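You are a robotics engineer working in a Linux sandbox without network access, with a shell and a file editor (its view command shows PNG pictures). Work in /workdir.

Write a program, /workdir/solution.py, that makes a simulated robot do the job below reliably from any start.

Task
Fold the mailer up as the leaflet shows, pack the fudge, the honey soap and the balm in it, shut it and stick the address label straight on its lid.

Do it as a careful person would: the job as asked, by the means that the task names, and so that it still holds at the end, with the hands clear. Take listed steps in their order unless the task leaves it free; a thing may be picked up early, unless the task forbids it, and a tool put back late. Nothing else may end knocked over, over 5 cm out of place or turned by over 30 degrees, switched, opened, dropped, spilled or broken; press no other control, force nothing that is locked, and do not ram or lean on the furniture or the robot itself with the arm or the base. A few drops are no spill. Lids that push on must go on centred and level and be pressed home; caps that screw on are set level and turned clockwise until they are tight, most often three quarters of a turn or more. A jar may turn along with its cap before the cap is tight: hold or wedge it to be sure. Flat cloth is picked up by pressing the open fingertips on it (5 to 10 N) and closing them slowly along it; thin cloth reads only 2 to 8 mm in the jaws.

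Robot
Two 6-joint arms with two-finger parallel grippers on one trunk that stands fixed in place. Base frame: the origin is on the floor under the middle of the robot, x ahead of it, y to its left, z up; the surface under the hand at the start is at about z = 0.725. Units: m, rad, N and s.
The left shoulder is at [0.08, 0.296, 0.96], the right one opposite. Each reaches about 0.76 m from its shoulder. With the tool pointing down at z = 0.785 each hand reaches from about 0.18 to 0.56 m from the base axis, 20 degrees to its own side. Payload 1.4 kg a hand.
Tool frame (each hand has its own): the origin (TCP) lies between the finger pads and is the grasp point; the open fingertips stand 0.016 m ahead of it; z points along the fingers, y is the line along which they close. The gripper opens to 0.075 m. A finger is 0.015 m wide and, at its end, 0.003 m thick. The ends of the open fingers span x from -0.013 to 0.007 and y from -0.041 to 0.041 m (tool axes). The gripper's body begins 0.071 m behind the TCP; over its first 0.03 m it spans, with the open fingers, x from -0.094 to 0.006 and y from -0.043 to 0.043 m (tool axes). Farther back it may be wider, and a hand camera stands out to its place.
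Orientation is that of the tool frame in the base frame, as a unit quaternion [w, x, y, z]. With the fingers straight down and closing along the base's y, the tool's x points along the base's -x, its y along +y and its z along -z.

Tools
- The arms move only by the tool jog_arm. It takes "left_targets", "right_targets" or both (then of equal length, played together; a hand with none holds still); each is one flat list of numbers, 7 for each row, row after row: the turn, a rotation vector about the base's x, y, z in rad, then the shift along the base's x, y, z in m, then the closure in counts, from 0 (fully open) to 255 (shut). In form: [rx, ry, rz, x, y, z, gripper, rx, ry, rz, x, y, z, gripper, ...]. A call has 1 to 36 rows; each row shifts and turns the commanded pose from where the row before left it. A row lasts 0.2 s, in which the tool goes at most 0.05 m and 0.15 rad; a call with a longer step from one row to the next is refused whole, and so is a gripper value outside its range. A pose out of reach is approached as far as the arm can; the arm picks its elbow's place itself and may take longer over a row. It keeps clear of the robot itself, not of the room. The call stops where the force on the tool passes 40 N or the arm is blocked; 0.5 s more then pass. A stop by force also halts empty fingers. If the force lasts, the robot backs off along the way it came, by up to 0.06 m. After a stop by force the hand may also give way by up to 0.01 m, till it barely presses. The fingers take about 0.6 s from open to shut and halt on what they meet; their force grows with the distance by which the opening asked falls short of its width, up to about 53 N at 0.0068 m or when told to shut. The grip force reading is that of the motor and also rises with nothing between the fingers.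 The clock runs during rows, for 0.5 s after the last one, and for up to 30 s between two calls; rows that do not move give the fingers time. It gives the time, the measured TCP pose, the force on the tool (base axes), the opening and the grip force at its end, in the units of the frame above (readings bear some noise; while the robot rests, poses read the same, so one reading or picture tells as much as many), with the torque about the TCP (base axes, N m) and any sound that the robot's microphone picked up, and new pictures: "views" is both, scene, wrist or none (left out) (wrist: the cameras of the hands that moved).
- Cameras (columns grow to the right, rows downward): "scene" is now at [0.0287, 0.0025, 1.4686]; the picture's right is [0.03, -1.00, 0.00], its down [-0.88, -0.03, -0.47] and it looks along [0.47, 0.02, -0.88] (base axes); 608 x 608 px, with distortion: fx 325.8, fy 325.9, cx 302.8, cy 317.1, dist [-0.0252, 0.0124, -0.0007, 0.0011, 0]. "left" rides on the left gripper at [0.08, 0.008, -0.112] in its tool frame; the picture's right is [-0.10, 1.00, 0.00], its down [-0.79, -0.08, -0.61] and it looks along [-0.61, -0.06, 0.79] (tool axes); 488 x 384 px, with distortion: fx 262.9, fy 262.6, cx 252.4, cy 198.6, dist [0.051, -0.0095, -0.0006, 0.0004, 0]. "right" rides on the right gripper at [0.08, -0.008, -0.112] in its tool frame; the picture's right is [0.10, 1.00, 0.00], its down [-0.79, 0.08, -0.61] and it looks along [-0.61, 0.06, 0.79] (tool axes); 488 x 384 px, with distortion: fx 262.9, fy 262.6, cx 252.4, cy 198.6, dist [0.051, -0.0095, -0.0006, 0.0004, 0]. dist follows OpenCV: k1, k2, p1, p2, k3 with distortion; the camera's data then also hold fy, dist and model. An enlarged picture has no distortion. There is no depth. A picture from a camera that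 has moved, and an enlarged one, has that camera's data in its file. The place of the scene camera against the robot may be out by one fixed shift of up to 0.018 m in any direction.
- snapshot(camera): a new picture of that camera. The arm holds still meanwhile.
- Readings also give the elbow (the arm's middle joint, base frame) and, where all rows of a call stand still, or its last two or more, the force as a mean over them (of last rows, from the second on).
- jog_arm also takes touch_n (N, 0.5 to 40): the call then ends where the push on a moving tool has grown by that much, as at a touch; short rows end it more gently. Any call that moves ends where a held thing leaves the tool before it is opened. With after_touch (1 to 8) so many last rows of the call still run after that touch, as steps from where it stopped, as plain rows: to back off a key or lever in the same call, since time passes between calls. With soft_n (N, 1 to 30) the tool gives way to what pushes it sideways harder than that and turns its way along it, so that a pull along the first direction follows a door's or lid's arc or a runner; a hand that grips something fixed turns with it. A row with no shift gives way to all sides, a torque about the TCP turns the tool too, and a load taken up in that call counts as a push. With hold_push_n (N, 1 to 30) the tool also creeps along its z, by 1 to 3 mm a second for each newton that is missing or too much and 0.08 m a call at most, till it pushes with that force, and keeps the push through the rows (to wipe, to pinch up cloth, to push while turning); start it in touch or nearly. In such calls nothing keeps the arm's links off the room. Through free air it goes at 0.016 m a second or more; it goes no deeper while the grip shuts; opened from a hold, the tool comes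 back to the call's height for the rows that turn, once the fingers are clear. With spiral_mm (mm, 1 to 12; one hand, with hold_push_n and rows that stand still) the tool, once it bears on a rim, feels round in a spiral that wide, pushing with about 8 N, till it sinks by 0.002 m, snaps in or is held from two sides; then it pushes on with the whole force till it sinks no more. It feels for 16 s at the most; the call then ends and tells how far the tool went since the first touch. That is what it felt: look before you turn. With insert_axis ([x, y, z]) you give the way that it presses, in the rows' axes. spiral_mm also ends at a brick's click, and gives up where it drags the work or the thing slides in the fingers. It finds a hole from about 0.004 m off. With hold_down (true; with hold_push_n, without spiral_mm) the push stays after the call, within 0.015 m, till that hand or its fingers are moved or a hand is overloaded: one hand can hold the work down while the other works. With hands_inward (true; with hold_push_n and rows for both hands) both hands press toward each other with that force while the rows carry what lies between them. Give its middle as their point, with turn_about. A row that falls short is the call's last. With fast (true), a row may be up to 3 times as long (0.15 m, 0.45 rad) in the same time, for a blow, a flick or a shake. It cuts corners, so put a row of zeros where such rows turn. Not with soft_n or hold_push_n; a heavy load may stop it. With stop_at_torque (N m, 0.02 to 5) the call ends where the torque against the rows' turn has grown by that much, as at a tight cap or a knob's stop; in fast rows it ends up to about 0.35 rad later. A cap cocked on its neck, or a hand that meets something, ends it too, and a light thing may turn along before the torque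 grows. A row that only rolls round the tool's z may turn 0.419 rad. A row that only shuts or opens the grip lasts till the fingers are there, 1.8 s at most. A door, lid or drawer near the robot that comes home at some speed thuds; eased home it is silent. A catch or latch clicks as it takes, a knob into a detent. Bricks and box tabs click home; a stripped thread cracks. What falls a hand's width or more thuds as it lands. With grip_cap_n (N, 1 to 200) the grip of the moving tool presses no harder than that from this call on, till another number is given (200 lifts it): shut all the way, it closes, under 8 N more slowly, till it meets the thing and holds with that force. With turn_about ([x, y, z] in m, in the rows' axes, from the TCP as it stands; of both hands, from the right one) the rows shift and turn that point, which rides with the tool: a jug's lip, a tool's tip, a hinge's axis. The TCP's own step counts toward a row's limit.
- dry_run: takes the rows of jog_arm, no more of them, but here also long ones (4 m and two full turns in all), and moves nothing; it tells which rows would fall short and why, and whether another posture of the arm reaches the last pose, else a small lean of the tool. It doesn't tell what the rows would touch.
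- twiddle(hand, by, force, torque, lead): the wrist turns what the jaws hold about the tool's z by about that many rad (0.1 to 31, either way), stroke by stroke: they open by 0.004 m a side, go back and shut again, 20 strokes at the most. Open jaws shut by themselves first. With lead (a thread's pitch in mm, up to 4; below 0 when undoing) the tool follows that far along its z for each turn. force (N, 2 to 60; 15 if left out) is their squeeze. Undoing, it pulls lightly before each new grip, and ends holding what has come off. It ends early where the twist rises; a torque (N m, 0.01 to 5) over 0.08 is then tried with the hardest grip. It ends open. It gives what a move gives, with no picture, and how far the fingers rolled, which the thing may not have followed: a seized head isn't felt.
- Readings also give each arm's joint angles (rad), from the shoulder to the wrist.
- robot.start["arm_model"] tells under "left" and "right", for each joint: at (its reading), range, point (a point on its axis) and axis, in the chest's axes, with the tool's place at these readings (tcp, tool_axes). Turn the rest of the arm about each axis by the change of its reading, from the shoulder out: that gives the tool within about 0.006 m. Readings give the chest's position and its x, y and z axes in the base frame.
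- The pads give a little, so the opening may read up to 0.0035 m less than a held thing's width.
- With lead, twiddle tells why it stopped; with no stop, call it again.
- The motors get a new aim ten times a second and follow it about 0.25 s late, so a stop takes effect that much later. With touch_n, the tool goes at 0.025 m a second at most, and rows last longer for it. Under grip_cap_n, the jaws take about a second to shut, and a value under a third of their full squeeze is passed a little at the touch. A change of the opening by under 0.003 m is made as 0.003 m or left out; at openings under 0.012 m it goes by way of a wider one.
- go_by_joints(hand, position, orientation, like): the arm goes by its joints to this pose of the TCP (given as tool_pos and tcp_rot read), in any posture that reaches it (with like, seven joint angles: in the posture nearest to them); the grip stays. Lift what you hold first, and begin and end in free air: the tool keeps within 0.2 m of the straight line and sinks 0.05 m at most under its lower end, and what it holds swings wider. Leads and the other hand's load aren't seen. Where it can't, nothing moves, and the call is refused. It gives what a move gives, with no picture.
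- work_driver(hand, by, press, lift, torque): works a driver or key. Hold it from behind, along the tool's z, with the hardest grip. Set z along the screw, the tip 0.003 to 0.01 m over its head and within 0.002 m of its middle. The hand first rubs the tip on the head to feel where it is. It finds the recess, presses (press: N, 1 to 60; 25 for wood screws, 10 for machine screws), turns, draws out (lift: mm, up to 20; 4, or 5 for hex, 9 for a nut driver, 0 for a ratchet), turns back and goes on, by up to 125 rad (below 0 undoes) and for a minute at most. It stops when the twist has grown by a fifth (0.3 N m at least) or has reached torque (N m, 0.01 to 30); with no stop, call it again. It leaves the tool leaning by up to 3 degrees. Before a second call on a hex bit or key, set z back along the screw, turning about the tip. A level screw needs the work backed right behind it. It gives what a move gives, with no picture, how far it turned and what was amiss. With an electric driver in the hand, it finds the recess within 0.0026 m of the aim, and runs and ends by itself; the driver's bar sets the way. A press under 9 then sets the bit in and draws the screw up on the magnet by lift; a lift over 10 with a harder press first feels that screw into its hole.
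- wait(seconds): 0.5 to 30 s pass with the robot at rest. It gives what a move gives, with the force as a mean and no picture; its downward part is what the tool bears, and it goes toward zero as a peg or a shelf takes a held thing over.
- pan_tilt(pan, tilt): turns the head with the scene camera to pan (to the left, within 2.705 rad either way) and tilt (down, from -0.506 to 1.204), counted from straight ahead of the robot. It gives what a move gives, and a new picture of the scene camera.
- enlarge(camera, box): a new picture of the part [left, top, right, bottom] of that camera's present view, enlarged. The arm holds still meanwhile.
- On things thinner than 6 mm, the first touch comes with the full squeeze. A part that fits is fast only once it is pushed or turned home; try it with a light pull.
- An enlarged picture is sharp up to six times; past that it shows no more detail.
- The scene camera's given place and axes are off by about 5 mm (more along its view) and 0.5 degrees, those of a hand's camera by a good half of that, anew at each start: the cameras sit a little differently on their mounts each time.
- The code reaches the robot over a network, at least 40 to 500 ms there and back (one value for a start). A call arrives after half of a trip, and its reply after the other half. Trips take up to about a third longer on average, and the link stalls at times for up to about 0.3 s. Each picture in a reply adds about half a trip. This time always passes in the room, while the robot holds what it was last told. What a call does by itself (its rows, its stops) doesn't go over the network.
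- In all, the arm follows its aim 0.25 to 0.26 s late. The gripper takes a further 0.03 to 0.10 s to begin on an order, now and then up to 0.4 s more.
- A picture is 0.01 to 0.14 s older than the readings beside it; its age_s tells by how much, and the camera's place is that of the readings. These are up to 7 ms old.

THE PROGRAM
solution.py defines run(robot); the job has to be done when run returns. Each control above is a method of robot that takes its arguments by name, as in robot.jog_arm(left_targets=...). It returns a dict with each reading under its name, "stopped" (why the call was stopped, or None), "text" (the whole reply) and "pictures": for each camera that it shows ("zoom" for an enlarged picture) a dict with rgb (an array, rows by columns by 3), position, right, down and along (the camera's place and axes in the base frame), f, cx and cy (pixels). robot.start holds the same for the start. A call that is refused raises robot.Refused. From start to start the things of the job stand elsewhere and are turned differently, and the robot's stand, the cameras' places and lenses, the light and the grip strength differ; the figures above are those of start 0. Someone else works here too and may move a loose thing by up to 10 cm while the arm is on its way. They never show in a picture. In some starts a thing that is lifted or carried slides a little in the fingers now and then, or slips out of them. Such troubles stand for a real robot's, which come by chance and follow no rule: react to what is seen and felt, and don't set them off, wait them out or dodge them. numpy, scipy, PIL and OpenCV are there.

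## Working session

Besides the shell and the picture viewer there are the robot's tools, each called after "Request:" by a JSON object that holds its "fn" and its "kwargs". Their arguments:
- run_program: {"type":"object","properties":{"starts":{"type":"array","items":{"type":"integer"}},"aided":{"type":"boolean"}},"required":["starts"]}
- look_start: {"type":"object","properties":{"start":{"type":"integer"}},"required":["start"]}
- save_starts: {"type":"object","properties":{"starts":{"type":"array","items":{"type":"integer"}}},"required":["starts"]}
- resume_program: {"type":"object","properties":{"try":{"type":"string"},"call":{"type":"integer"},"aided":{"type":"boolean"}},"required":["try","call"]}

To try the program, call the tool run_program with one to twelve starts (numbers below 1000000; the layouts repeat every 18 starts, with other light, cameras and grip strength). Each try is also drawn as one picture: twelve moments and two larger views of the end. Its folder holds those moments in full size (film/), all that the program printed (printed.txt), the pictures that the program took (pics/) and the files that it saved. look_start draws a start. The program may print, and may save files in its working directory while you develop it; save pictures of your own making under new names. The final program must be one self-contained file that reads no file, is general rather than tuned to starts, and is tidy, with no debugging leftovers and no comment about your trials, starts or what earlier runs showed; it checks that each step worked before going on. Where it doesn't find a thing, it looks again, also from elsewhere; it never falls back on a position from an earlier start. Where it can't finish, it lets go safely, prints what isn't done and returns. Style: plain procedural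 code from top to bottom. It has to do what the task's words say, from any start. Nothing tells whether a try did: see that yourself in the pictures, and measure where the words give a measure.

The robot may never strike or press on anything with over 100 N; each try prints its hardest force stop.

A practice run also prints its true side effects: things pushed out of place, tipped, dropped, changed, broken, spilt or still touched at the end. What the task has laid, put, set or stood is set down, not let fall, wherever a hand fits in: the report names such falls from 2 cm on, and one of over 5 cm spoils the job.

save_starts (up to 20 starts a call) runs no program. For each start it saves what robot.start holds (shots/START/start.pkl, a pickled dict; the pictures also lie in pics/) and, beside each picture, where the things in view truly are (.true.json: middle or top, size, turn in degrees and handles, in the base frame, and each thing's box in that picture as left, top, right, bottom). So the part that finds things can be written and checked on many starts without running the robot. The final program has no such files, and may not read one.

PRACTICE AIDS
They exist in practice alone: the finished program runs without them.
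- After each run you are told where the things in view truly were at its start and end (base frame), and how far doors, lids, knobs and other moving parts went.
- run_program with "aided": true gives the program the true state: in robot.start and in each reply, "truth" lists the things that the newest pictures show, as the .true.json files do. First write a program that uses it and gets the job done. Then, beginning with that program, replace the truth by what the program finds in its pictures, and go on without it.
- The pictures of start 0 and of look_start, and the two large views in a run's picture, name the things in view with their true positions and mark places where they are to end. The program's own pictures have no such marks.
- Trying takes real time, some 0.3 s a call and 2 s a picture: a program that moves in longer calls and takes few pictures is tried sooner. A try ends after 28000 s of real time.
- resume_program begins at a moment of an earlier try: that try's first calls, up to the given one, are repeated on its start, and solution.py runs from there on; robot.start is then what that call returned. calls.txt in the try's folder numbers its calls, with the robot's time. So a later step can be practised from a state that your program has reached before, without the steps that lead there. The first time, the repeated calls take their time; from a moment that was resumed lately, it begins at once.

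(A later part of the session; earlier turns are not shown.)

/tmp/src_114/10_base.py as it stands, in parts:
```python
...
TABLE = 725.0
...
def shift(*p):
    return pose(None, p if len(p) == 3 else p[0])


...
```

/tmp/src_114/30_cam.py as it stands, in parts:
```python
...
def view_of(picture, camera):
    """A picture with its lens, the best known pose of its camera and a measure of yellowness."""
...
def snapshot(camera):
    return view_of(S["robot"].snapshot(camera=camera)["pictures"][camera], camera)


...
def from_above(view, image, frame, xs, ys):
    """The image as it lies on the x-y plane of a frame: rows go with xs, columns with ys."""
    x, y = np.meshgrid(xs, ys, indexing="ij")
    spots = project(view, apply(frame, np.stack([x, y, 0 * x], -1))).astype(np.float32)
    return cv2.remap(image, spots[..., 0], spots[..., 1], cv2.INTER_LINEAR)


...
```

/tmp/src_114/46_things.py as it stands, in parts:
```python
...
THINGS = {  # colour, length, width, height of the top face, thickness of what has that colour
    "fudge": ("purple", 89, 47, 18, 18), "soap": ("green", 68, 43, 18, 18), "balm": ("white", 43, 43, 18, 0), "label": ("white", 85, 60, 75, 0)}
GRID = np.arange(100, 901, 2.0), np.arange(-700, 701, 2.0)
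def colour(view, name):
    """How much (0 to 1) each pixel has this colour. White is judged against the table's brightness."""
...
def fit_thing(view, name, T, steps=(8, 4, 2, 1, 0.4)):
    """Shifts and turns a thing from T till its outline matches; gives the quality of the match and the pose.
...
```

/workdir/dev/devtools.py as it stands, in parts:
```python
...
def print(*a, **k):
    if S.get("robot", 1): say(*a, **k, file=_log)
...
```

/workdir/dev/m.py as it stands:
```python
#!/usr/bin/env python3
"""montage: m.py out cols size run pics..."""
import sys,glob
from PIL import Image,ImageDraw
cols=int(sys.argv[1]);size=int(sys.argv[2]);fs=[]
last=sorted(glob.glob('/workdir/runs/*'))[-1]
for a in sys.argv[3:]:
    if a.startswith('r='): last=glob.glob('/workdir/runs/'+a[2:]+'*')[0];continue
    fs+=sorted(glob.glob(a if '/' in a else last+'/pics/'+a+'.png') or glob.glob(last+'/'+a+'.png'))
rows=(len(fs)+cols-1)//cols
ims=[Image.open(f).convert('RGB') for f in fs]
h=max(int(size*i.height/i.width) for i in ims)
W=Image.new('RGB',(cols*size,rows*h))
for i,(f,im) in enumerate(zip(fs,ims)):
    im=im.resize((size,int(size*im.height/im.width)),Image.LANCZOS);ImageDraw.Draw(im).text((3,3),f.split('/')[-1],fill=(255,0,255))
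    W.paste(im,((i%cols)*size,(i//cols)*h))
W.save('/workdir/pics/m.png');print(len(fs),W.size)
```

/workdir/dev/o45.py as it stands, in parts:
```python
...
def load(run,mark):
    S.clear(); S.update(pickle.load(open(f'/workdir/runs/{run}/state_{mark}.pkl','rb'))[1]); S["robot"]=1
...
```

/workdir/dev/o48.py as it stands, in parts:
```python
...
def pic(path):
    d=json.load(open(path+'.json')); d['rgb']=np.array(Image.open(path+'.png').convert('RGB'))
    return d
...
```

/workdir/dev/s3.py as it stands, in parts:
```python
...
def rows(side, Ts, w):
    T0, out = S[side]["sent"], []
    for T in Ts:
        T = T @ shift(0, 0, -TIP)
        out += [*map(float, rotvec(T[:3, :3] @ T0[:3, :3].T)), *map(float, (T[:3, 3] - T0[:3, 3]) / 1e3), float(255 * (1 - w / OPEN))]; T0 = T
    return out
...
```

View /workdir/pics/m.png

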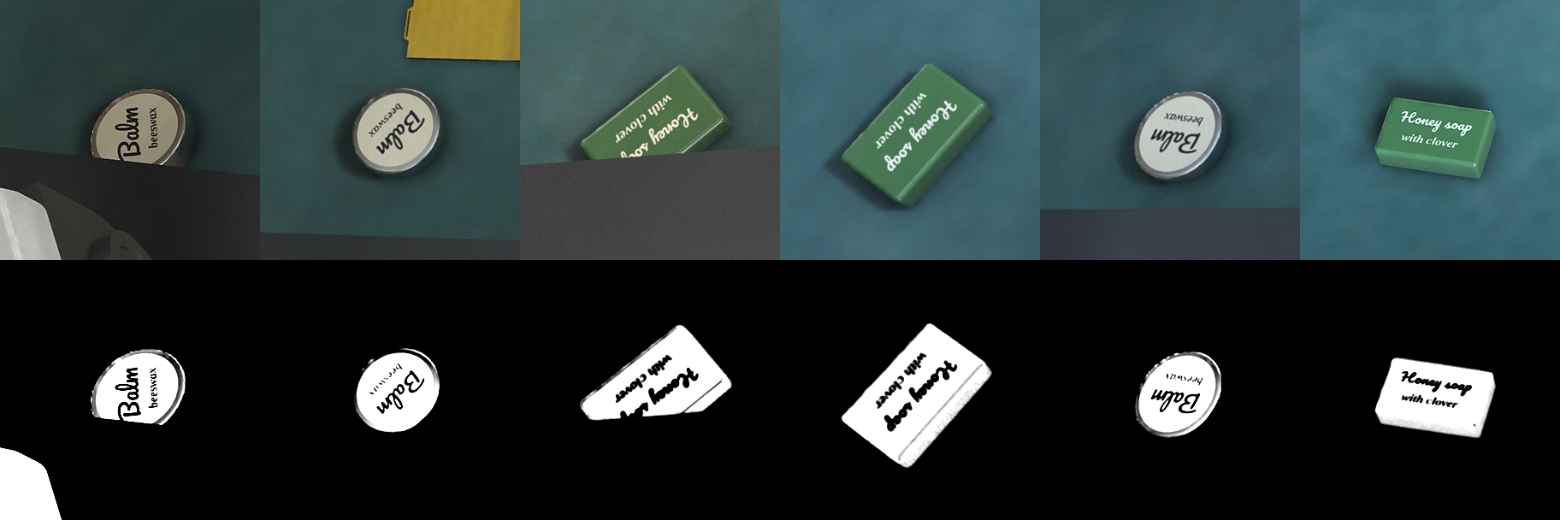

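```bash
cd /workdir && ls runs/123_start31 | head -40; sed -n 54,70p runs/123_start31/calls.txt | cut -c1-260; grep -n -B6 -A8 "Could not" runs/123_start31/log.txt | head -50 | cut -c1-220
```

```text
calls.txt
failed_fudge0.png
failed_label.png
failed_label0.png
failed_label1.png
failed_label2.png
failed_label3.png
failed_ready0.png
failed_ready1.png
failed_ready2.png
film
film.png
lab_above.png
lab_around.png
lab_left.png
lab_lifted.png
lab_pinned.png
lab_pressed.png
label_hover.png
log.txt
look536.png
pics
printed.txt
solution.py
state_back.pkl
state_balm.pkl
state_cal left.pkl
state_calibrate.pkl
state_front.pkl
state_fudge.pkl
state_lside.pkl
state_lwing.pkl
state_ready.pkl
state_rears.pkl
state_rside.pkl
state_rwing.pkl
state_second.pkl
state_shut.pkl
state_soap.pkl
state_topack.pkl
54 71.3 s jog_arm
55 71.4 s enlarge
56 83.0 s snapshot
57 86.6 s jog_arm
58 86.7 s snapshot
59 88.3 s jog_arm
60 89.3 s jog_arm
61 94.5 s jog_arm
62 94.6 s enlarge
63 94.8 s enlarge
64 95.7 s jog_arm
65 96.7 s jog_arm
66 98.7 s jog_arm
67 102.0 s jog_arm
68 102.0 s enlarge
69 113.2 s snapshot
70 116.7 s jog_arm
9-right 10 [-0.6  0.7  0.2  1.1  0.1 -1.3 -0.3 -0.9 -0.1] [12.1 16.4 -1. ] [ 1.6 -1.5  0. ]
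10-   look 0.0021 False
11-   blank [0.3 0. ]
12-cpu 2.6 MARK calibrate call 55 t 71.3
13-  place [325.8 121.6  11. ] 5.8 staying inf 80 [(1, ['lift_lid', 'lead', 'move', 'mime'], 6, 3)]
14-   hover fudge 0.83 [-1.1  1.1  1.2] 1 pitch 20 comfort 15
15:Could not make room: the left hand does not hold the fudge (it is 0.0 mm open).
16-T 62  box[360, -66, 726],-65,0
17-   look 0.0021 False
18-  SEEN stock [369.3 -53.2] 24.0 
19-T 68  box[360, -66, 726],-65,0
20-  place [325.8 121.6  11. ] 5.8 staying inf 80 [(1, ['lift_lid', 'lead', 'move', 'mime'], 6, 3)]
21-   hover fudge 0.0 [0. 0. 0.] 0 pitch 20 comfort 15
22-   found fudge [439.8 480.8] 93 0.37
23-   hover fudge 0.0 [ 0. -8.  0.] 0 pitch 20 comfort 15
24-   found fudge [435.2 482.7] 91 0.39
25-   hover fudge 0.2 [ 9.6 24.4  3.1] 12 pitch 20 comfort 15
26-   found fudge [436.6 481. ] 92 0.38
27:Could not make room: the left hand does not hold the fudge (it is 61.6 mm open).
28-T 101  box[360, -66, 726],-65,0
29-   look 0.002 False
30-  SEEN stock [369.3 -53.2] 24.0 
31-T 107  box[360, -66, 726],-65,0
32-  place [325.8 121.6  11. ] 5.8 staying inf 80 [(1, ['lift_lid', 'lead', 'move', 'mime'], 6, 3)]
33-   hover balm 0.73 [3.7 3.  0.8] 0 pitch 20 comfort 15
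34-   [stop] 114 stopped in row 4 (left hand): the held thing left the tool; the commanded pose is now the measured one
35:Could not make room: stopped in row 4 (left hand): the held thing left the tool; the commanded pose is now the measured one.
36-T 115  box[360, -66, 726],-65,0
37-   look 0.0019 False
38-  SEEN stock [369.4 -53.1] 24.0 
39-T 124  box[360, -66, 726],-65,0
40-  place [325.8 121.6  11. ] 5.8 staying inf 80 [(1, ['lift_lid', 'lead', 'move', 'mime'], 6, 3)]
41-   found balm [246.6 348.6] 0 0.55
42-   hover balm 0.71 [2.9 3.  0.7] 0 pitch 20 comfort 15
43-   drawbacks 55 [35. inf] 89
--
234-cpu 2.5 MARK rside call 550 t 996.7
235-cpu 0.2 MARK topack call 551 t 996.7
236-   found fudge [466.8 480.7] 91 0.38
237-   hover fudge 0.14 [ 6.9 13.6  0.8] 1 pitch 30 comfort 15
238-   found fudge [466.3 480.5] 90 0.38
239-   [stop] 568 stopped in row 3 (left hand): the force on the tool passed its limit at 47 N (the readings are from after the stop); the commanded pose is now the mea
240:Could not pack the fudge: stopped in row 3 (left hand): the force on the tool passed its limit at 47 N (the readings are from after the stop); the commanded pose is now the measured one.
241-T 569  box[395, 8, 727],-85,0 B=89 Lbe=90 Lfe=90 Li=91 Lw=25 Lo=90 Lt=88 L=-26 T=-1
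242-   look 0.0 False
243-  SEEN stock [405.7  19.6] 4.7 lw=27 l=-26
244-T 578  box[395, 8, 727],-85,0 Lfe=90 Lw=25 Lo=90 Lt=88
245-   found fudge [435.5 489.6] 104 0.73
246-   hover fudge 0.88 [ 4.7 -2.7  2.3] 0 pitch 30 comfort 15
247-   detour left (0, 70, 120) (0, 1) 21 18
```

```bash
cd /workdir && python dev/m.py 3 520 runs/123_start31/pics/056_scene.png runs/123_start31/pics/058_left.png runs/123_start31/failed_ready0.png runs/123_start31/pics/062_zoom.png runs/123_start31/pics/069_scene.png runs/123_start31/pics/071_left.png; ls runs/123_start31/pics | sed -n 50,80p | tr '\n' ' '; cat runs/123_start31/printed.txt | head -20 | cut -c1-200
```

```text
1 (1560, 520)
041_right.png 043_right.json 043_right.png 046_right.json 046_right.png 048_right.json 048_right.png 051_right.json 051_right.png 053_right.json 053_right.png 056_right.json 056_right.png 058_right.json 058_right.png 060_right.json 060_right.png 063_right.json 063_right.png 065_zoom.json 065_zoom.png 066_scene.json 066_scene.png 068_left.json 068_left.png 074_zoom.json 074_zoom.png 075_zoom.json 075_zoom.png 081_zoom.json 081_zoom.png FAILED make room the left hand does not hold the fudge (it is 0.0 mm open)
FAILED make room the left hand does not hold the fudge (it is 61.6 mm open)
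FAILED make room stopped in row 4 (left hand): the held thing left the tool; the commanded pose is now the measured o
FAILED pack the fudge stopped in row 3 (left hand): the force on the tool passed its limit at 47 N (the readings are from 
FAILED stick the label on the label is not on the lid
FAILED stick the label on the label is not on the lid
FAILED stick the label on the label is not on the lid
FAILED stick the label on the label is not on the lid
GAVE UP label stick the label on
```

View /workdir/pics/m.png

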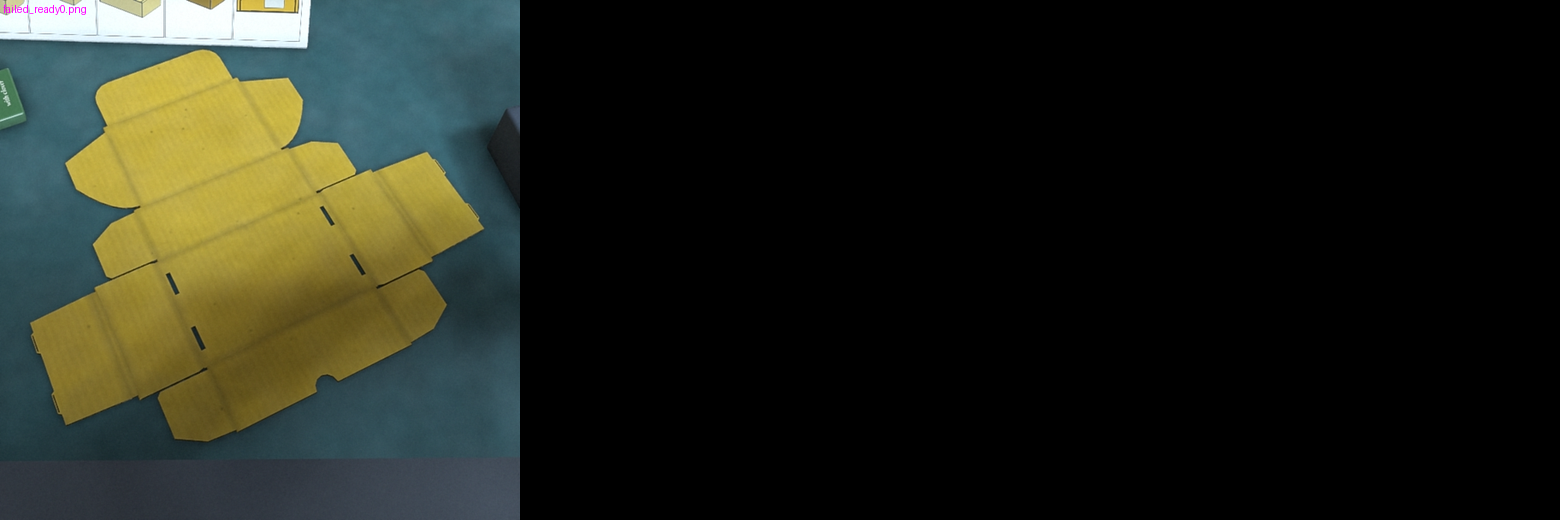

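```bash
cd /workdir && ls runs/123_start31/pics | grep png | sed -n 28,48p | tr '\n' ' '; python dev/m.py 3 500 runs/123_start31/pics/066_scene.png runs/123_start31/pics/068_left.png runs/123_start31/pics/082_scene.png runs/123_start31/pics/084_left.png runs/123_start31/pics/086_scene.png runs/123_start31/pics/087_zoom.png
```

```text
048_right.png 051_right.png 053_right.png 056_right.png 058_right.png 060_right.png 063_right.png 065_zoom.png 066_scene.png 068_left.png 074_zoom.png 075_zoom.png 081_zoom.png 082_scene.png 084_left.png 087_scene.png 089_scene.png 090_scene.png 091_left.png 092_zoom.png 094_left.png 4 (1500, 1000)
```

View /workdir/pics/m.png

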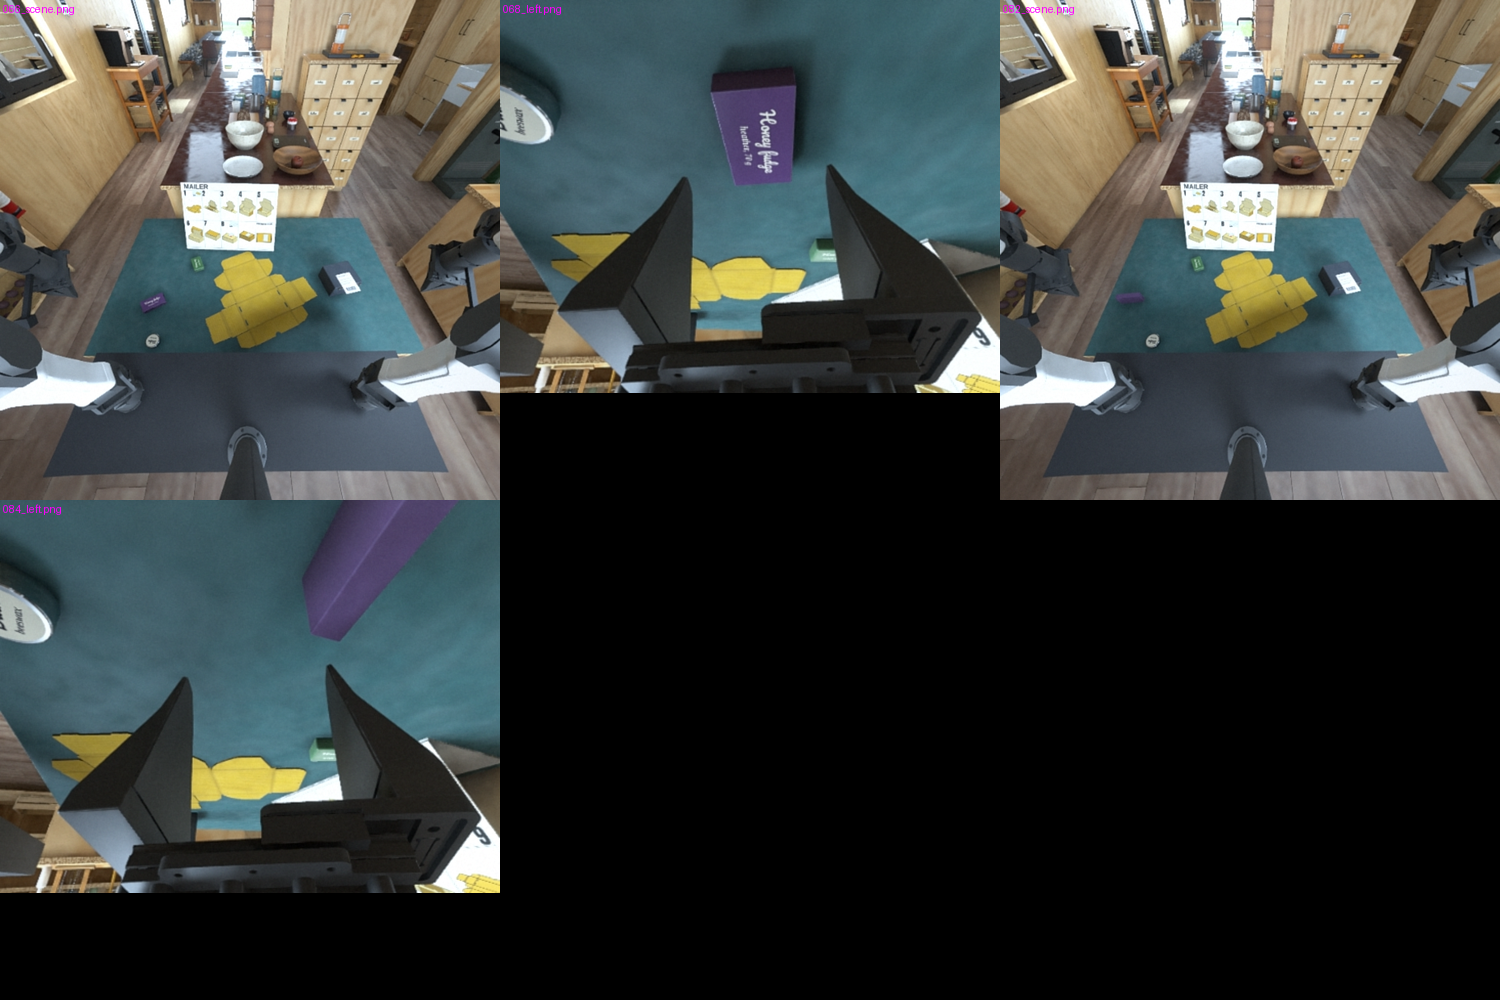

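```bash
cd /workdir && cat > solution.py <<'E'
import numpy as np
def run(robot):
    r=robot.snapshot(camera="left")
    t=r["truth"]; t=t if isinstance(t,list) else t["things"]
    print([ (x["name"],x.get("centre"),x.get("yaw"),x.get("size")) for x in t if x["name"]=="fudge"], r["left_tool_pos"] if "left_tool_pos" in r else robot.start["left_tool_pos"])
    r=robot.snapshot(camera="scene")
    t=r["truth"]; t=t if isinstance(t,list) else t["things"]
    print([ (x["name"],x.get("centre"),x.get("yaw"),x.get("size")) for x in t if x["name"]=="fudge"])
E
cat dev/devtools.py | head -90 | cut -c1-220
```

```text
# ---------------------------------------------------------------- DEV ONLY
import pickle, base64, zlib, traceback, time
DEBUG, WHY, LOOK = 1, [], False
np.set_printoptions(precision=1, suppress=True, linewidth=220)
_log, say = open("log.txt", "w", buffering=1), print
def print(*a, **k):
    if S.get("robot", 1): say(*a, **k, file=_log)
class Counting:
    def __init__(self, robot, n): self.r, self.n, self.start, self.Refused, self.truth = robot, n, robot.start, robot.Refused, {}
    def __getattr__(self, name):
        def f(**kw):
            self.n += 1
            out = getattr(self.r, name)(**kw)
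            if out.get("truth"): self.truth.update({t["name"]: t for t in out["truth"]}); self.fresh = {t["name"]: t for t in out["truth"]}
            if out.get("stopped"): print("   [stop]", self.n, str(out["stopped"])[:150])
            for k, v in out.items():
                if "out of reach" in k: print("   [SHORT]", self.n, k[:5], v[:150])
            if name in ("jog_arm", "wait"):
                for line in out["text"].split("\n"):
                    if not re.match(r"t:|left[_ ]|right[_ ]|chest|head pan|stops so far|stopped|truth|picture", line) and line.strip(): print("   [note]", self.n, line[:160])
            return out
        return f
def mark(name):
    st = {k: v for k, v in S.items() if k != "robot"}
    st["reply"] = {k: v for k, v in st["reply"].items() if k != "pictures"}
    st["later"], st["busy"] = (st.get(k, np.zeros((0, 4)))[::7].astype(np.float16).astype(np.float32) for k in ("later", "busy"))
    st["overview"] = dict(st["overview"], rgb=np.zeros((608, 608, 0)), yellow=None, purple=None, green=None, teal=None, white=None)
    pickle.dump((S["robot"].n, st), open(f"state_{name}.pkl", "wb"))
    print("MARK", name, "call", S["robot"].n, "t", S["reply"]["t"])
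def restore(robot):
    n, st = min((pickle.loads(zlib.decompress(base64.b64decode(b))) for b in STATE),
                key=lambda s: np.abs(np.subtract(s[1]["reply"]["left_joint angles"], robot.start["left_joint angles"])).sum() + abs(s[1]["reply"]["t"] - robot.start["t"]))
    S.clear(); S.update(st); S["robot"] = Counting(robot, n)
    S.setdefault("things", {}); S.setdefault("firm", set()); S.setdefault("inside", {n for n in GOODS if n not in S["things"]})
    for sd in SIDES: S[sd].setdefault("load", []); S[sd].setdefault("lost", False)
SHORT = {"front wall": "F", "back wall": "B", "lid": "L", "tuck flap": "T", "front ear": "fe", "back ear": "be", "outer wall": "o", "wall top": "t", "inner wall": "i", "lid wing": "w"}
def truth(tag="", look=None):
    if not S["robot"]: return
    if LOOK if look is None else look:
        close_up(apply(S["box"], [(-130, -200, 0), (-130, 200, 0), (200, 200, 150), (200, -200, 150)]))
    out = []
    for n, t in sorted(getattr(S["robot"], "fresh", {}).items()):
        if "now" in t:
            n = n[7:]; pre = ""
            for sd in SIDES:
                if n.startswith(sd): pre = sd[0].upper(); n = n[len(sd) + 1:]
            if abs(t["now"]) > 0.6: out.append(f"{pre}{SHORT.get(n, n)}={t['now']:.0f}")
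        elif n == "mailer": out.insert(0, f"box{[round(1e3 * c) for c in t['centre']]},{t['yaw']:.0f},{t['tilt']}")
    F = getattr(S["robot"], "fresh", {})
    for sd in SIDES:
        a = [F.get(f"mailer {sd} {k}", {}).get("now") for k in ("outer wall", "wall top", "inner wall")]
        if None not in a and a[2] > 60 and f"{sd} inner" not in S["firm"]:
            p = apply(panel_pose("left inner", dict(zip(("left outer", "left top", "left inner"), a))), (0, 227, 1.5)); out.append(f"TAB{a} {p[1]:.2f} {p[2]:.2f}")
    print("T", S["robot"].n, tag, " ".join(out))
def rep(side, tag=""):
    B = inv(S["box"])
    print(" ", S["robot"].n, tag, side, "tip", (B @ tip(side))[:3, 3], "aim", (B @ aim(side))[:3, 3], "F", B[:3, :3] @ force(side), "w", round(opening(side), 1))

def show(tag=""):
    B = S["box"]
    print("  SEEN", tag, B[:2, 3], round(heading(B), 1), " ".join("".join(w[0] for w in k.split()) + f"={v:.0f}" for k, v in S["angles"].items() if abs(v) > 0.5 and k not in S["firm"]))
def overlay(name, view=None):
    view = view or close_up(np.vstack([corners(n, S["box"], S["angles"]) for n in PANELS]), 12)
    im = view["rgb"].astype(np.uint8).copy()
    for n in PANELS:
        c = project(view, corners(n, S["box"], S["angles"])); k = len(c) // 2
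        cv2.polylines(im, [np.round(c[k:] * 16).astype(np.int32)], True, (255, 0, 0), 1, cv2.LINE_AA, 4)
    cv2.imwrite(name + ".png", im[..., ::-1])
def photo(name, camera=None):
    if not S["robot"]: return
    v = snapshot(camera) if camera else close_up(apply(S["box"], [(-130, -170, 0), (-130, 170, 0), (120, 170, 150), (120, -170, 150)]))
    cv2.imwrite(name + ".png", v["rgb"].astype(np.uint8)[..., ::-1])
def side_hand(p, az, el, spin=0): return hand(p, -az, 0, -(90 - el)) @ turn(Z, spin)
def st(t, *sides):
    if not S["robot"]: return
    B = inv(S["box"])
    print("  ", t, *[f"{s[0].upper()} {(B @ tip(s))[:3, 3]} aim{(B @ aim(s))[:3, 3]} F{B[:3, :3] @ force(s)} w{opening(s):.1f}" for s in sides], end=" "); truth()
def wz(name, side, box=(190, 110, 310, 200)):
    im = S["robot"].enlarge(camera=side, box=list(box))["pictures"]["zoom"]["rgb"]
    cv2.imwrite(name + ".png", im[..., :3][..., ::-1])
def zoom(name, *pts, margin=10):
    v = close_up(apply(S["box"], pts), margin)
    cv2.imwrite(name + ".png", v["rgb"].astype(np.uint8)[..., ::-1])
def true_pose(t):
    return shift(1e3 * np.array(t["centre"])) @ turn(Z, t["yaw"])
def goods(tag):
    if not S["robot"]: return
    T = S["robot"].truth
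```

Request:
{"fn": "resume_program", "kwargs": {"try": "123_start31", "call": 61, "aided": true}}

```text
start 31: the program ran to its end; ended at 95 s after 2 calls; force stops 0; side effects: none; picture: runs/125_start31/film.png
truly, at the start (base frame, m): mailer middle [0.36, -0.066, 0.726], turned -65.0 degrees; fudge middle [0.376, 0.374, 0.734], turned -60.0 degrees; mailer inside top [0.364, -0.064, 0.728], turned -65.0 degrees; honey soap middle [0.568, 0.225, 0.734], turned 23.0 degrees; balm middle [0.228, 0.334, 0.734], turned 83.0 degrees; address label middle [0.426, -0.395, 0.8], turned -76.0 degrees; mailer left inner wall middle [0.279, 0.11, 0.726], turned to 0.0 degrees (shut 90.0, open 0.0); mailer left back ear middle [0.391, 0.075, 0.726], turned to 0.0 degrees (shut 90.0, open 0.0); mailer left wall top middle [0.293, 0.079, 0.726], turned to 0.0 degrees (shut 90.0, open 0.0); mailer left lid wing middle [0.475, 0.103, 0.726], turned to 0.0 degrees (shut 90.0, open 0.0); mailer left outer wall middle [0.308, 0.048, 0.726], turned to -0.0 degrees (shut 90.0, open 0.0); mailer front wall middle [0.281, -0.103, 0.726], turned to 0.0 degrees (shut 90.0, open 0.0); mailer left front ear middle [0.233, 0.002, 0.726], turned to -0.0 degrees (shut 90.0, open 0.0); mailer right front ear middle [0.33, -0.207, 0.726], turned to -0.0 degrees (shut 90.0, open 0.0); mailer back wall middle [0.44, -0.029, 0.726], turned to -0.0 degrees (shut 90.0, open 0.0); mailer right outer wall middle [0.413, -0.179, 0.726], turned to -0.0 degrees (shut 90.0, open 0.0)
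truly, at the end (base frame, m): mailer middle [0.36, -0.066, 0.726], turned -65.0 degrees; fudge middle [0.39, 0.465, 0.749], turned -85.0 degrees; mailer inside top [0.364, -0.064, 0.728], turned -65.0 degrees; honey soap middle [0.568, 0.225, 0.734], turned 23.0 degrees; balm middle [0.228, 0.334, 0.734], turned 83.0 degrees; address label middle [0.426, -0.395, 0.8], turned -76.0 degrees; mailer left inner wall middle [0.279, 0.11, 0.726], turned to 0.0 degrees (shut 90.0, open 0.0); mailer left lid wing middle [0.475, 0.103, 0.726], turned to 0.0 degrees (shut 90.0, open 0.0); mailer left back ear middle [0.391, 0.075, 0.726], turned to 0.0 degrees (shut 90.0, open 0.0); label feeder middle [0.465, -0.386, 0.762], turned -76.0 degrees; mailer left wall top middle [0.293, 0.079, 0.726], turned to 0.0 degrees (shut 90.0, open 0.0); mailer left outer wall middle [0.308, 0.048, 0.726], turned to -0.0 degrees (shut 90.0, open 0.0); mailer right front ear middle [0.33, -0.207, 0.726], turned to -0.0 degrees (shut 90.0, open 0.0); mailer right inner wall middle [0.442, -0.242, 0.726], turned to 0.0 degrees (shut 90.0, open 0.0); mailer lid middle [0.519, 0.007, 0.726], turned to -0.0 degrees (shut 90.0, open 0.0); mailer tuck flap middle [0.594, 0.042, 0.726], turned to -0.0 degrees (shut 90.0, open 0.0)
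truly, parts that move: mailer left inner wall turns from 90 (shut) to 0 (open) degrees: 0 at the start, 0 to 0 on the way, 0 at the end; mailer left back ear turns from 90 (shut) to 0 (open) degrees: 0 at the start, 0 to 0 on the way, 0 at the end; mailer left wall top turns from 90 (shut) to 0 (open) degrees: 0 at the start, 0 to 0 on the way, 0 at the end; mailer left lid wing turns from 90 (shut) to 0 (open) degrees: 0 at the start, 0 to 0 on the way, 0 at the end; mailer left outer wall turns from 90 (shut) to 0 (open) degrees: -0 at the start, -0 to -0 on the way, -0 at the end; mailer front wall turns from 90 (shut) to 0 (open) degrees: 0 at the start, 0 to 0 on the way, 0 at the end; mailer left front ear turns from 90 (shut) to 0 (open) degrees: -0 at the start, -0 to -0 on the way, -0 at the end; mailer right front ear turns from 90 (shut) to 0 (open) degrees: -0 at the start, -0 to -0 on the way, -0 at the end
[('fudge', [0.39, 0.465, 0.749], -85.0, [0.09, 0.048, 0.018])] [0.3769, 0.3763, 0.7455]
[('fudge', [0.39, 0.465, 0.749], -85.0, [0.09, 0.048, 0.018])]
```

Request:
{"fn": "resume_program", "kwargs": {"try": "123_start31", "call": 59, "aided": true}}

```text
start 31: the program ran to its end; ended at 89 s after 2 calls; force stops 0; side effects: none; picture: runs/126_start31/film.png
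truly, at the start (base frame, m): mailer middle [0.36, -0.066, 0.726], turned -65.0 degrees; fudge middle [0.376, 0.374, 0.734], turned -60.0 degrees; mailer inside top [0.364, -0.064, 0.728], turned -65.0 degrees; honey soap middle [0.568, 0.225, 0.734], turned 23.0 degrees; balm middle [0.228, 0.334, 0.734], turned 83.0 degrees; address label middle [0.426, -0.395, 0.8], turned -76.0 degrees; mailer left inner wall middle [0.279, 0.11, 0.726], turned to 0.0 degrees (shut 90.0, open 0.0); mailer left back ear middle [0.391, 0.075, 0.726], turned to 0.0 degrees (shut 90.0, open 0.0); mailer left wall top middle [0.293, 0.079, 0.726], turned to 0.0 degrees (shut 90.0, open 0.0); mailer left lid wing middle [0.475, 0.103, 0.726], turned to 0.0 degrees (shut 90.0, open 0.0); mailer left outer wall middle [0.308, 0.048, 0.726], turned to -0.0 degrees (shut 90.0, open 0.0); mailer front wall middle [0.281, -0.103, 0.726], turned to 0.0 degrees (shut 90.0, open 0.0); mailer left front ear middle [0.233, 0.002, 0.726], turned to -0.0 degrees (shut 90.0, open 0.0); mailer right front ear middle [0.33, -0.207, 0.726], turned to -0.0 degrees (shut 90.0, open 0.0); mailer back wall middle [0.44, -0.029, 0.726], turned to -0.0 degrees (shut 90.0, open 0.0); mailer right outer wall middle [0.413, -0.179, 0.726], turned to -0.0 degrees (shut 90.0, open 0.0)
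truly, at the end (base frame, m): mailer middle [0.36, -0.066, 0.726], turned -65.0 degrees; fudge middle [0.39, 0.465, 0.749], turned -85.0 degrees; mailer inside top [0.364, -0.064, 0.728], turned -65.0 degrees; honey soap middle [0.568, 0.225, 0.734], turned 23.0 degrees; balm middle [0.228, 0.334, 0.734], turned 83.0 degrees; address label middle [0.426, -0.395, 0.8], turned -76.0 degrees; mailer left inner wall middle [0.279, 0.11, 0.726], turned to 0.0 degrees (shut 90.0, open 0.0); mailer left lid wing middle [0.475, 0.103, 0.726], turned to 0.0 degrees (shut 90.0, open 0.0); mailer left back ear middle [0.391, 0.075, 0.726], turned to 0.0 degrees (shut 90.0, open 0.0); label feeder middle [0.465, -0.386, 0.762], turned -76.0 degrees; mailer left wall top middle [0.293, 0.079, 0.726], turned to 0.0 degrees (shut 90.0, open 0.0); mailer left outer wall middle [0.308, 0.048, 0.726], turned to -0.0 degrees (shut 90.0, open 0.0); mailer right front ear middle [0.33, -0.207, 0.726], turned to -0.0 degrees (shut 90.0, open 0.0); mailer right inner wall middle [0.442, -0.242, 0.726], turned to 0.0 degrees (shut 90.0, open 0.0); mailer lid middle [0.519, 0.007, 0.726], turned to -0.0 degrees (shut 90.0, open 0.0); mailer tuck flap middle [0.594, 0.042, 0.726], turned to -0.0 degrees (shut 90.0, open 0.0)
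truly, parts that move: mailer left inner wall turns from 90 (shut) to 0 (open) degrees: 0 at the start, 0 to 0 on the way, 0 at the end; mailer left back ear turns from 90 (shut) to 0 (open) degrees: 0 at the start, 0 to 0 on the way, 0 at the end; mailer left wall top turns from 90 (shut) to 0 (open) degrees: 0 at the start, 0 to 0 on the way, 0 at the end; mailer left lid wing turns from 90 (shut) to 0 (open) degrees: 0 at the start, 0 to 0 on the way, 0 at the end; mailer left outer wall turns from 90 (shut) to 0 (open) degrees: -0 at the start, -0 to -0 on the way, -0 at the end; mailer front wall turns from 90 (shut) to 0 (open) degrees: 0 at the start, 0 to 0 on the way, 0 at the end; mailer left front ear turns from 90 (shut) to 0 (open) degrees: -0 at the start, -0 to -0 on the way, -0 at the end; mailer right front ear turns from 90 (shut) to 0 (open) degrees: -0 at the start, -0 to -0 on the way, -0 at the end
[('fudge', [0.39, 0.465, 0.749], -85.0, [0.09, 0.048, 0.018])] [0.3775, 0.378, 0.7459]
[('fudge', [0.39, 0.465, 0.749], -85.0, [0.09, 0.048, 0.018])]
```

```bash
cd /workdir && cat > dev/o51.py <<'E'
exec(open('/workdir/dev/o48.py').read().split('if __name__')[0])
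import os
seen=set(); rows={n:[] for n in THINGS}
for r in sorted(glob.glob('runs/1[0-2]*_start*')):
    n=int(r.split('start')[1])
    if n in seen or not os.path.exists(r+'/pics/004_scene.png') or not os.path.exists(r+'/pics/003_zoom.png'): continue
    seen.add(n); v=view_of(pic(r+'/pics/004_scene'),'scene')
    d=json.load(open(glob.glob(f'shots/{n%18}/pics/*scene*.true.json')[0])); d=d if isinstance(d,list) else d['things']; t={x['name']:x for x in d}
    for name,tn in zip(THINGS,('fudge','honey soap','balm','address label')):
        tint, length, width, top, _ = THINGS[name]
        image = colour(v, tint)
        r = np.hypot(*np.meshgrid(*[np.arange(-70, 71, 2.0)] * 2))
        inner, outer = r < width / 2, np.abs(r - np.hypot(length, width * (length != width)) / 2 - 11) < 5
        flat = from_above(v, image, shift(0, 0, TABLE + top), *GRID)
        score = cv2.filter2D(flat, -1, (inner / inner.sum() - 3*outer / outer.sum()).astype(np.float32))
        tr,fa=(0,0),[(0,0,0,0)]
        for k in range(4):
            if score.max()<0.15: break
            i, j = np.unravel_index(score.argmax(), score.shape)
            q,T=fit_thing(v, name, shift(GRID[0][i], GRID[1][j], TABLE))
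            if tn in t and np.linalg.norm(T[:2,3]-1e3*np.array(t[tn]['centre'][:2]))<35: tr=max(tr,(score.max(),q))
            else: fa.append((score.max(),q,*T[:2,3]))
            cv2.circle(score, (int(j), int(i)), 25, 0, -1)
        f=max(fa,key=lambda a:a[0]+a[1])
        rows[name].append(f"{n}:{tr[0]:.2f}/{tr[1]:.2f}"+(f"|{f[0]:.2f}/{f[1]:.2f}" if f[0] else "")+(f"@{f[2]:.0f},{f[3]:.0f}" if f[0]+f[1]>0.8*(tr[0]+tr[1]) else ""))
for k,v in rows.items(): print(k,' '.join(v)); print()
L=[pickle.load(open(f,'rb')) for f in glob.glob('shots/*/start.pkl')]
print(sorted(round(s['pictures']['scene']['f']) for s in L)); print(np.min([s['head pan, tilt'] for s in L],0)*57.3,np.max([s['head pan, tilt'] for s in L],0)*57.3)
E
python dev/o51.py
```

```text
fudge 0:0.94/0.86 1:0.84/0.90 2:0.81/0.87 4:0.92/0.91 5:0.96/0.78 7:0.93/0.87 10:0.95/0.87 3:0.86/0.87 6:0.87/0.87 8:0.90/0.78 9:0.93/0.85 19:0.90/0.83 22:0.92/0.83 24:0.89/0.70 27:0.94/0.81 28:0.94/0.69 33:0.92/0.88 21:0.92/0.86 25:0.92/0.88 26:0.83/0.85 29:0.89/0.62 30:0.92/0.87 31:0.98/0.66

soap 0:0.95/0.77 1:0.80/0.69 2:0.88/0.69 4:0.94/0.77 5:0.87/0.66 7:0.90/0.80 10:0.93/0.66 3:0.80/0.56 6:0.82/0.78 8:0.94/0.80 9:0.97/0.76 19:0.92/0.76 22:0.92/0.78 24:0.97/0.82 27:0.97/0.78 28:0.92/0.73 33:0.89/0.66|0.15/0.07 21:0.87/0.48 25:0.95/0.81 26:0.87/0.81 29:0.91/0.69 30:0.91/0.74 31:0.88/0.61

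balm 0:0.92/0.80|0.24/0.22 1:0.93/0.83|0.22/0.21 2:0.94/0.79 4:0.87/0.88|0.28/0.18 5:0.97/0.78|0.21/0.18 7:0.60/0.72|0.25/0.18 10:0.92/0.76|0.20/0.25 3:0.84/0.86|0.23/0.21 6:0.73/0.78|0.30/0.22 8:0.94/0.78|0.20/0.18 9:0.85/0.89|0.19/0.18 19:0.88/0.83|0.16/0.29 22:0.89/0.86|0.21/0.15 24:0.79/0.87|0.24/0.16 27:0.78/0.86|0.23/0.23 28:0.94/0.78|0.20/0.12 33:0.66/0.73|0.24/0.18 21:0.67/0.77|0.19/0.14 25:0.79/0.85|0.17/0.18 26:0.93/0.81|0.20/0.35 29:0.86/0.88|0.18/0.19 30:0.77/0.83|0.21/0.14 31:0.74/0.81|0.16/0.17

label 0:0.98/0.69|0.37/0.30 1:0.97/0.80|0.16/0.49 2:0.99/0.77|0.48/0.18 4:1.00/0.66|0.40/0.23 5:0.97/0.70|0.50/0.19 7:1.00/0.56|0.27/0.12 10:1.00/0.53|0.17/0.57 3:1.00/0.66|0.39/0.16 6:1.00/0.51|0.35/0.14 8:0.99/0.69|0.49/0.18 9:0.94/0.84|0.41/0.17 19:0.98/0.75|0.43/0.15 22:1.00/0.54|0.44/0.10 24:0.99/0.73|0.37/0.16 27:0.99/0.71|0.37/0.16 28:1.00/0.66|0.16/0.46 33:0.99/0.80|0.15/0.39 21:1.00/0.49|0.19/0.29 25:1.00/0.60|0.38/0.15 26:1.00/0.53|0.47/0.16 29:1.00/0.66|0.39/0.23 30:1.00/0.56|0.27/0.26 31:1.00/0.55|0.35/0.14

[241, 243, 244, 244, 251, 252, 252, 260, 260, 260, 264, 265, 272, 273, 275, 275, 281, 283, 285, 286, 291, 307, 310, 311, 311, 311, 313, 315, 315, 318, 320, 320, 320, 320, 321, 326, 334, 335]
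[-14.2  51.7] [17.3 68.8]
```

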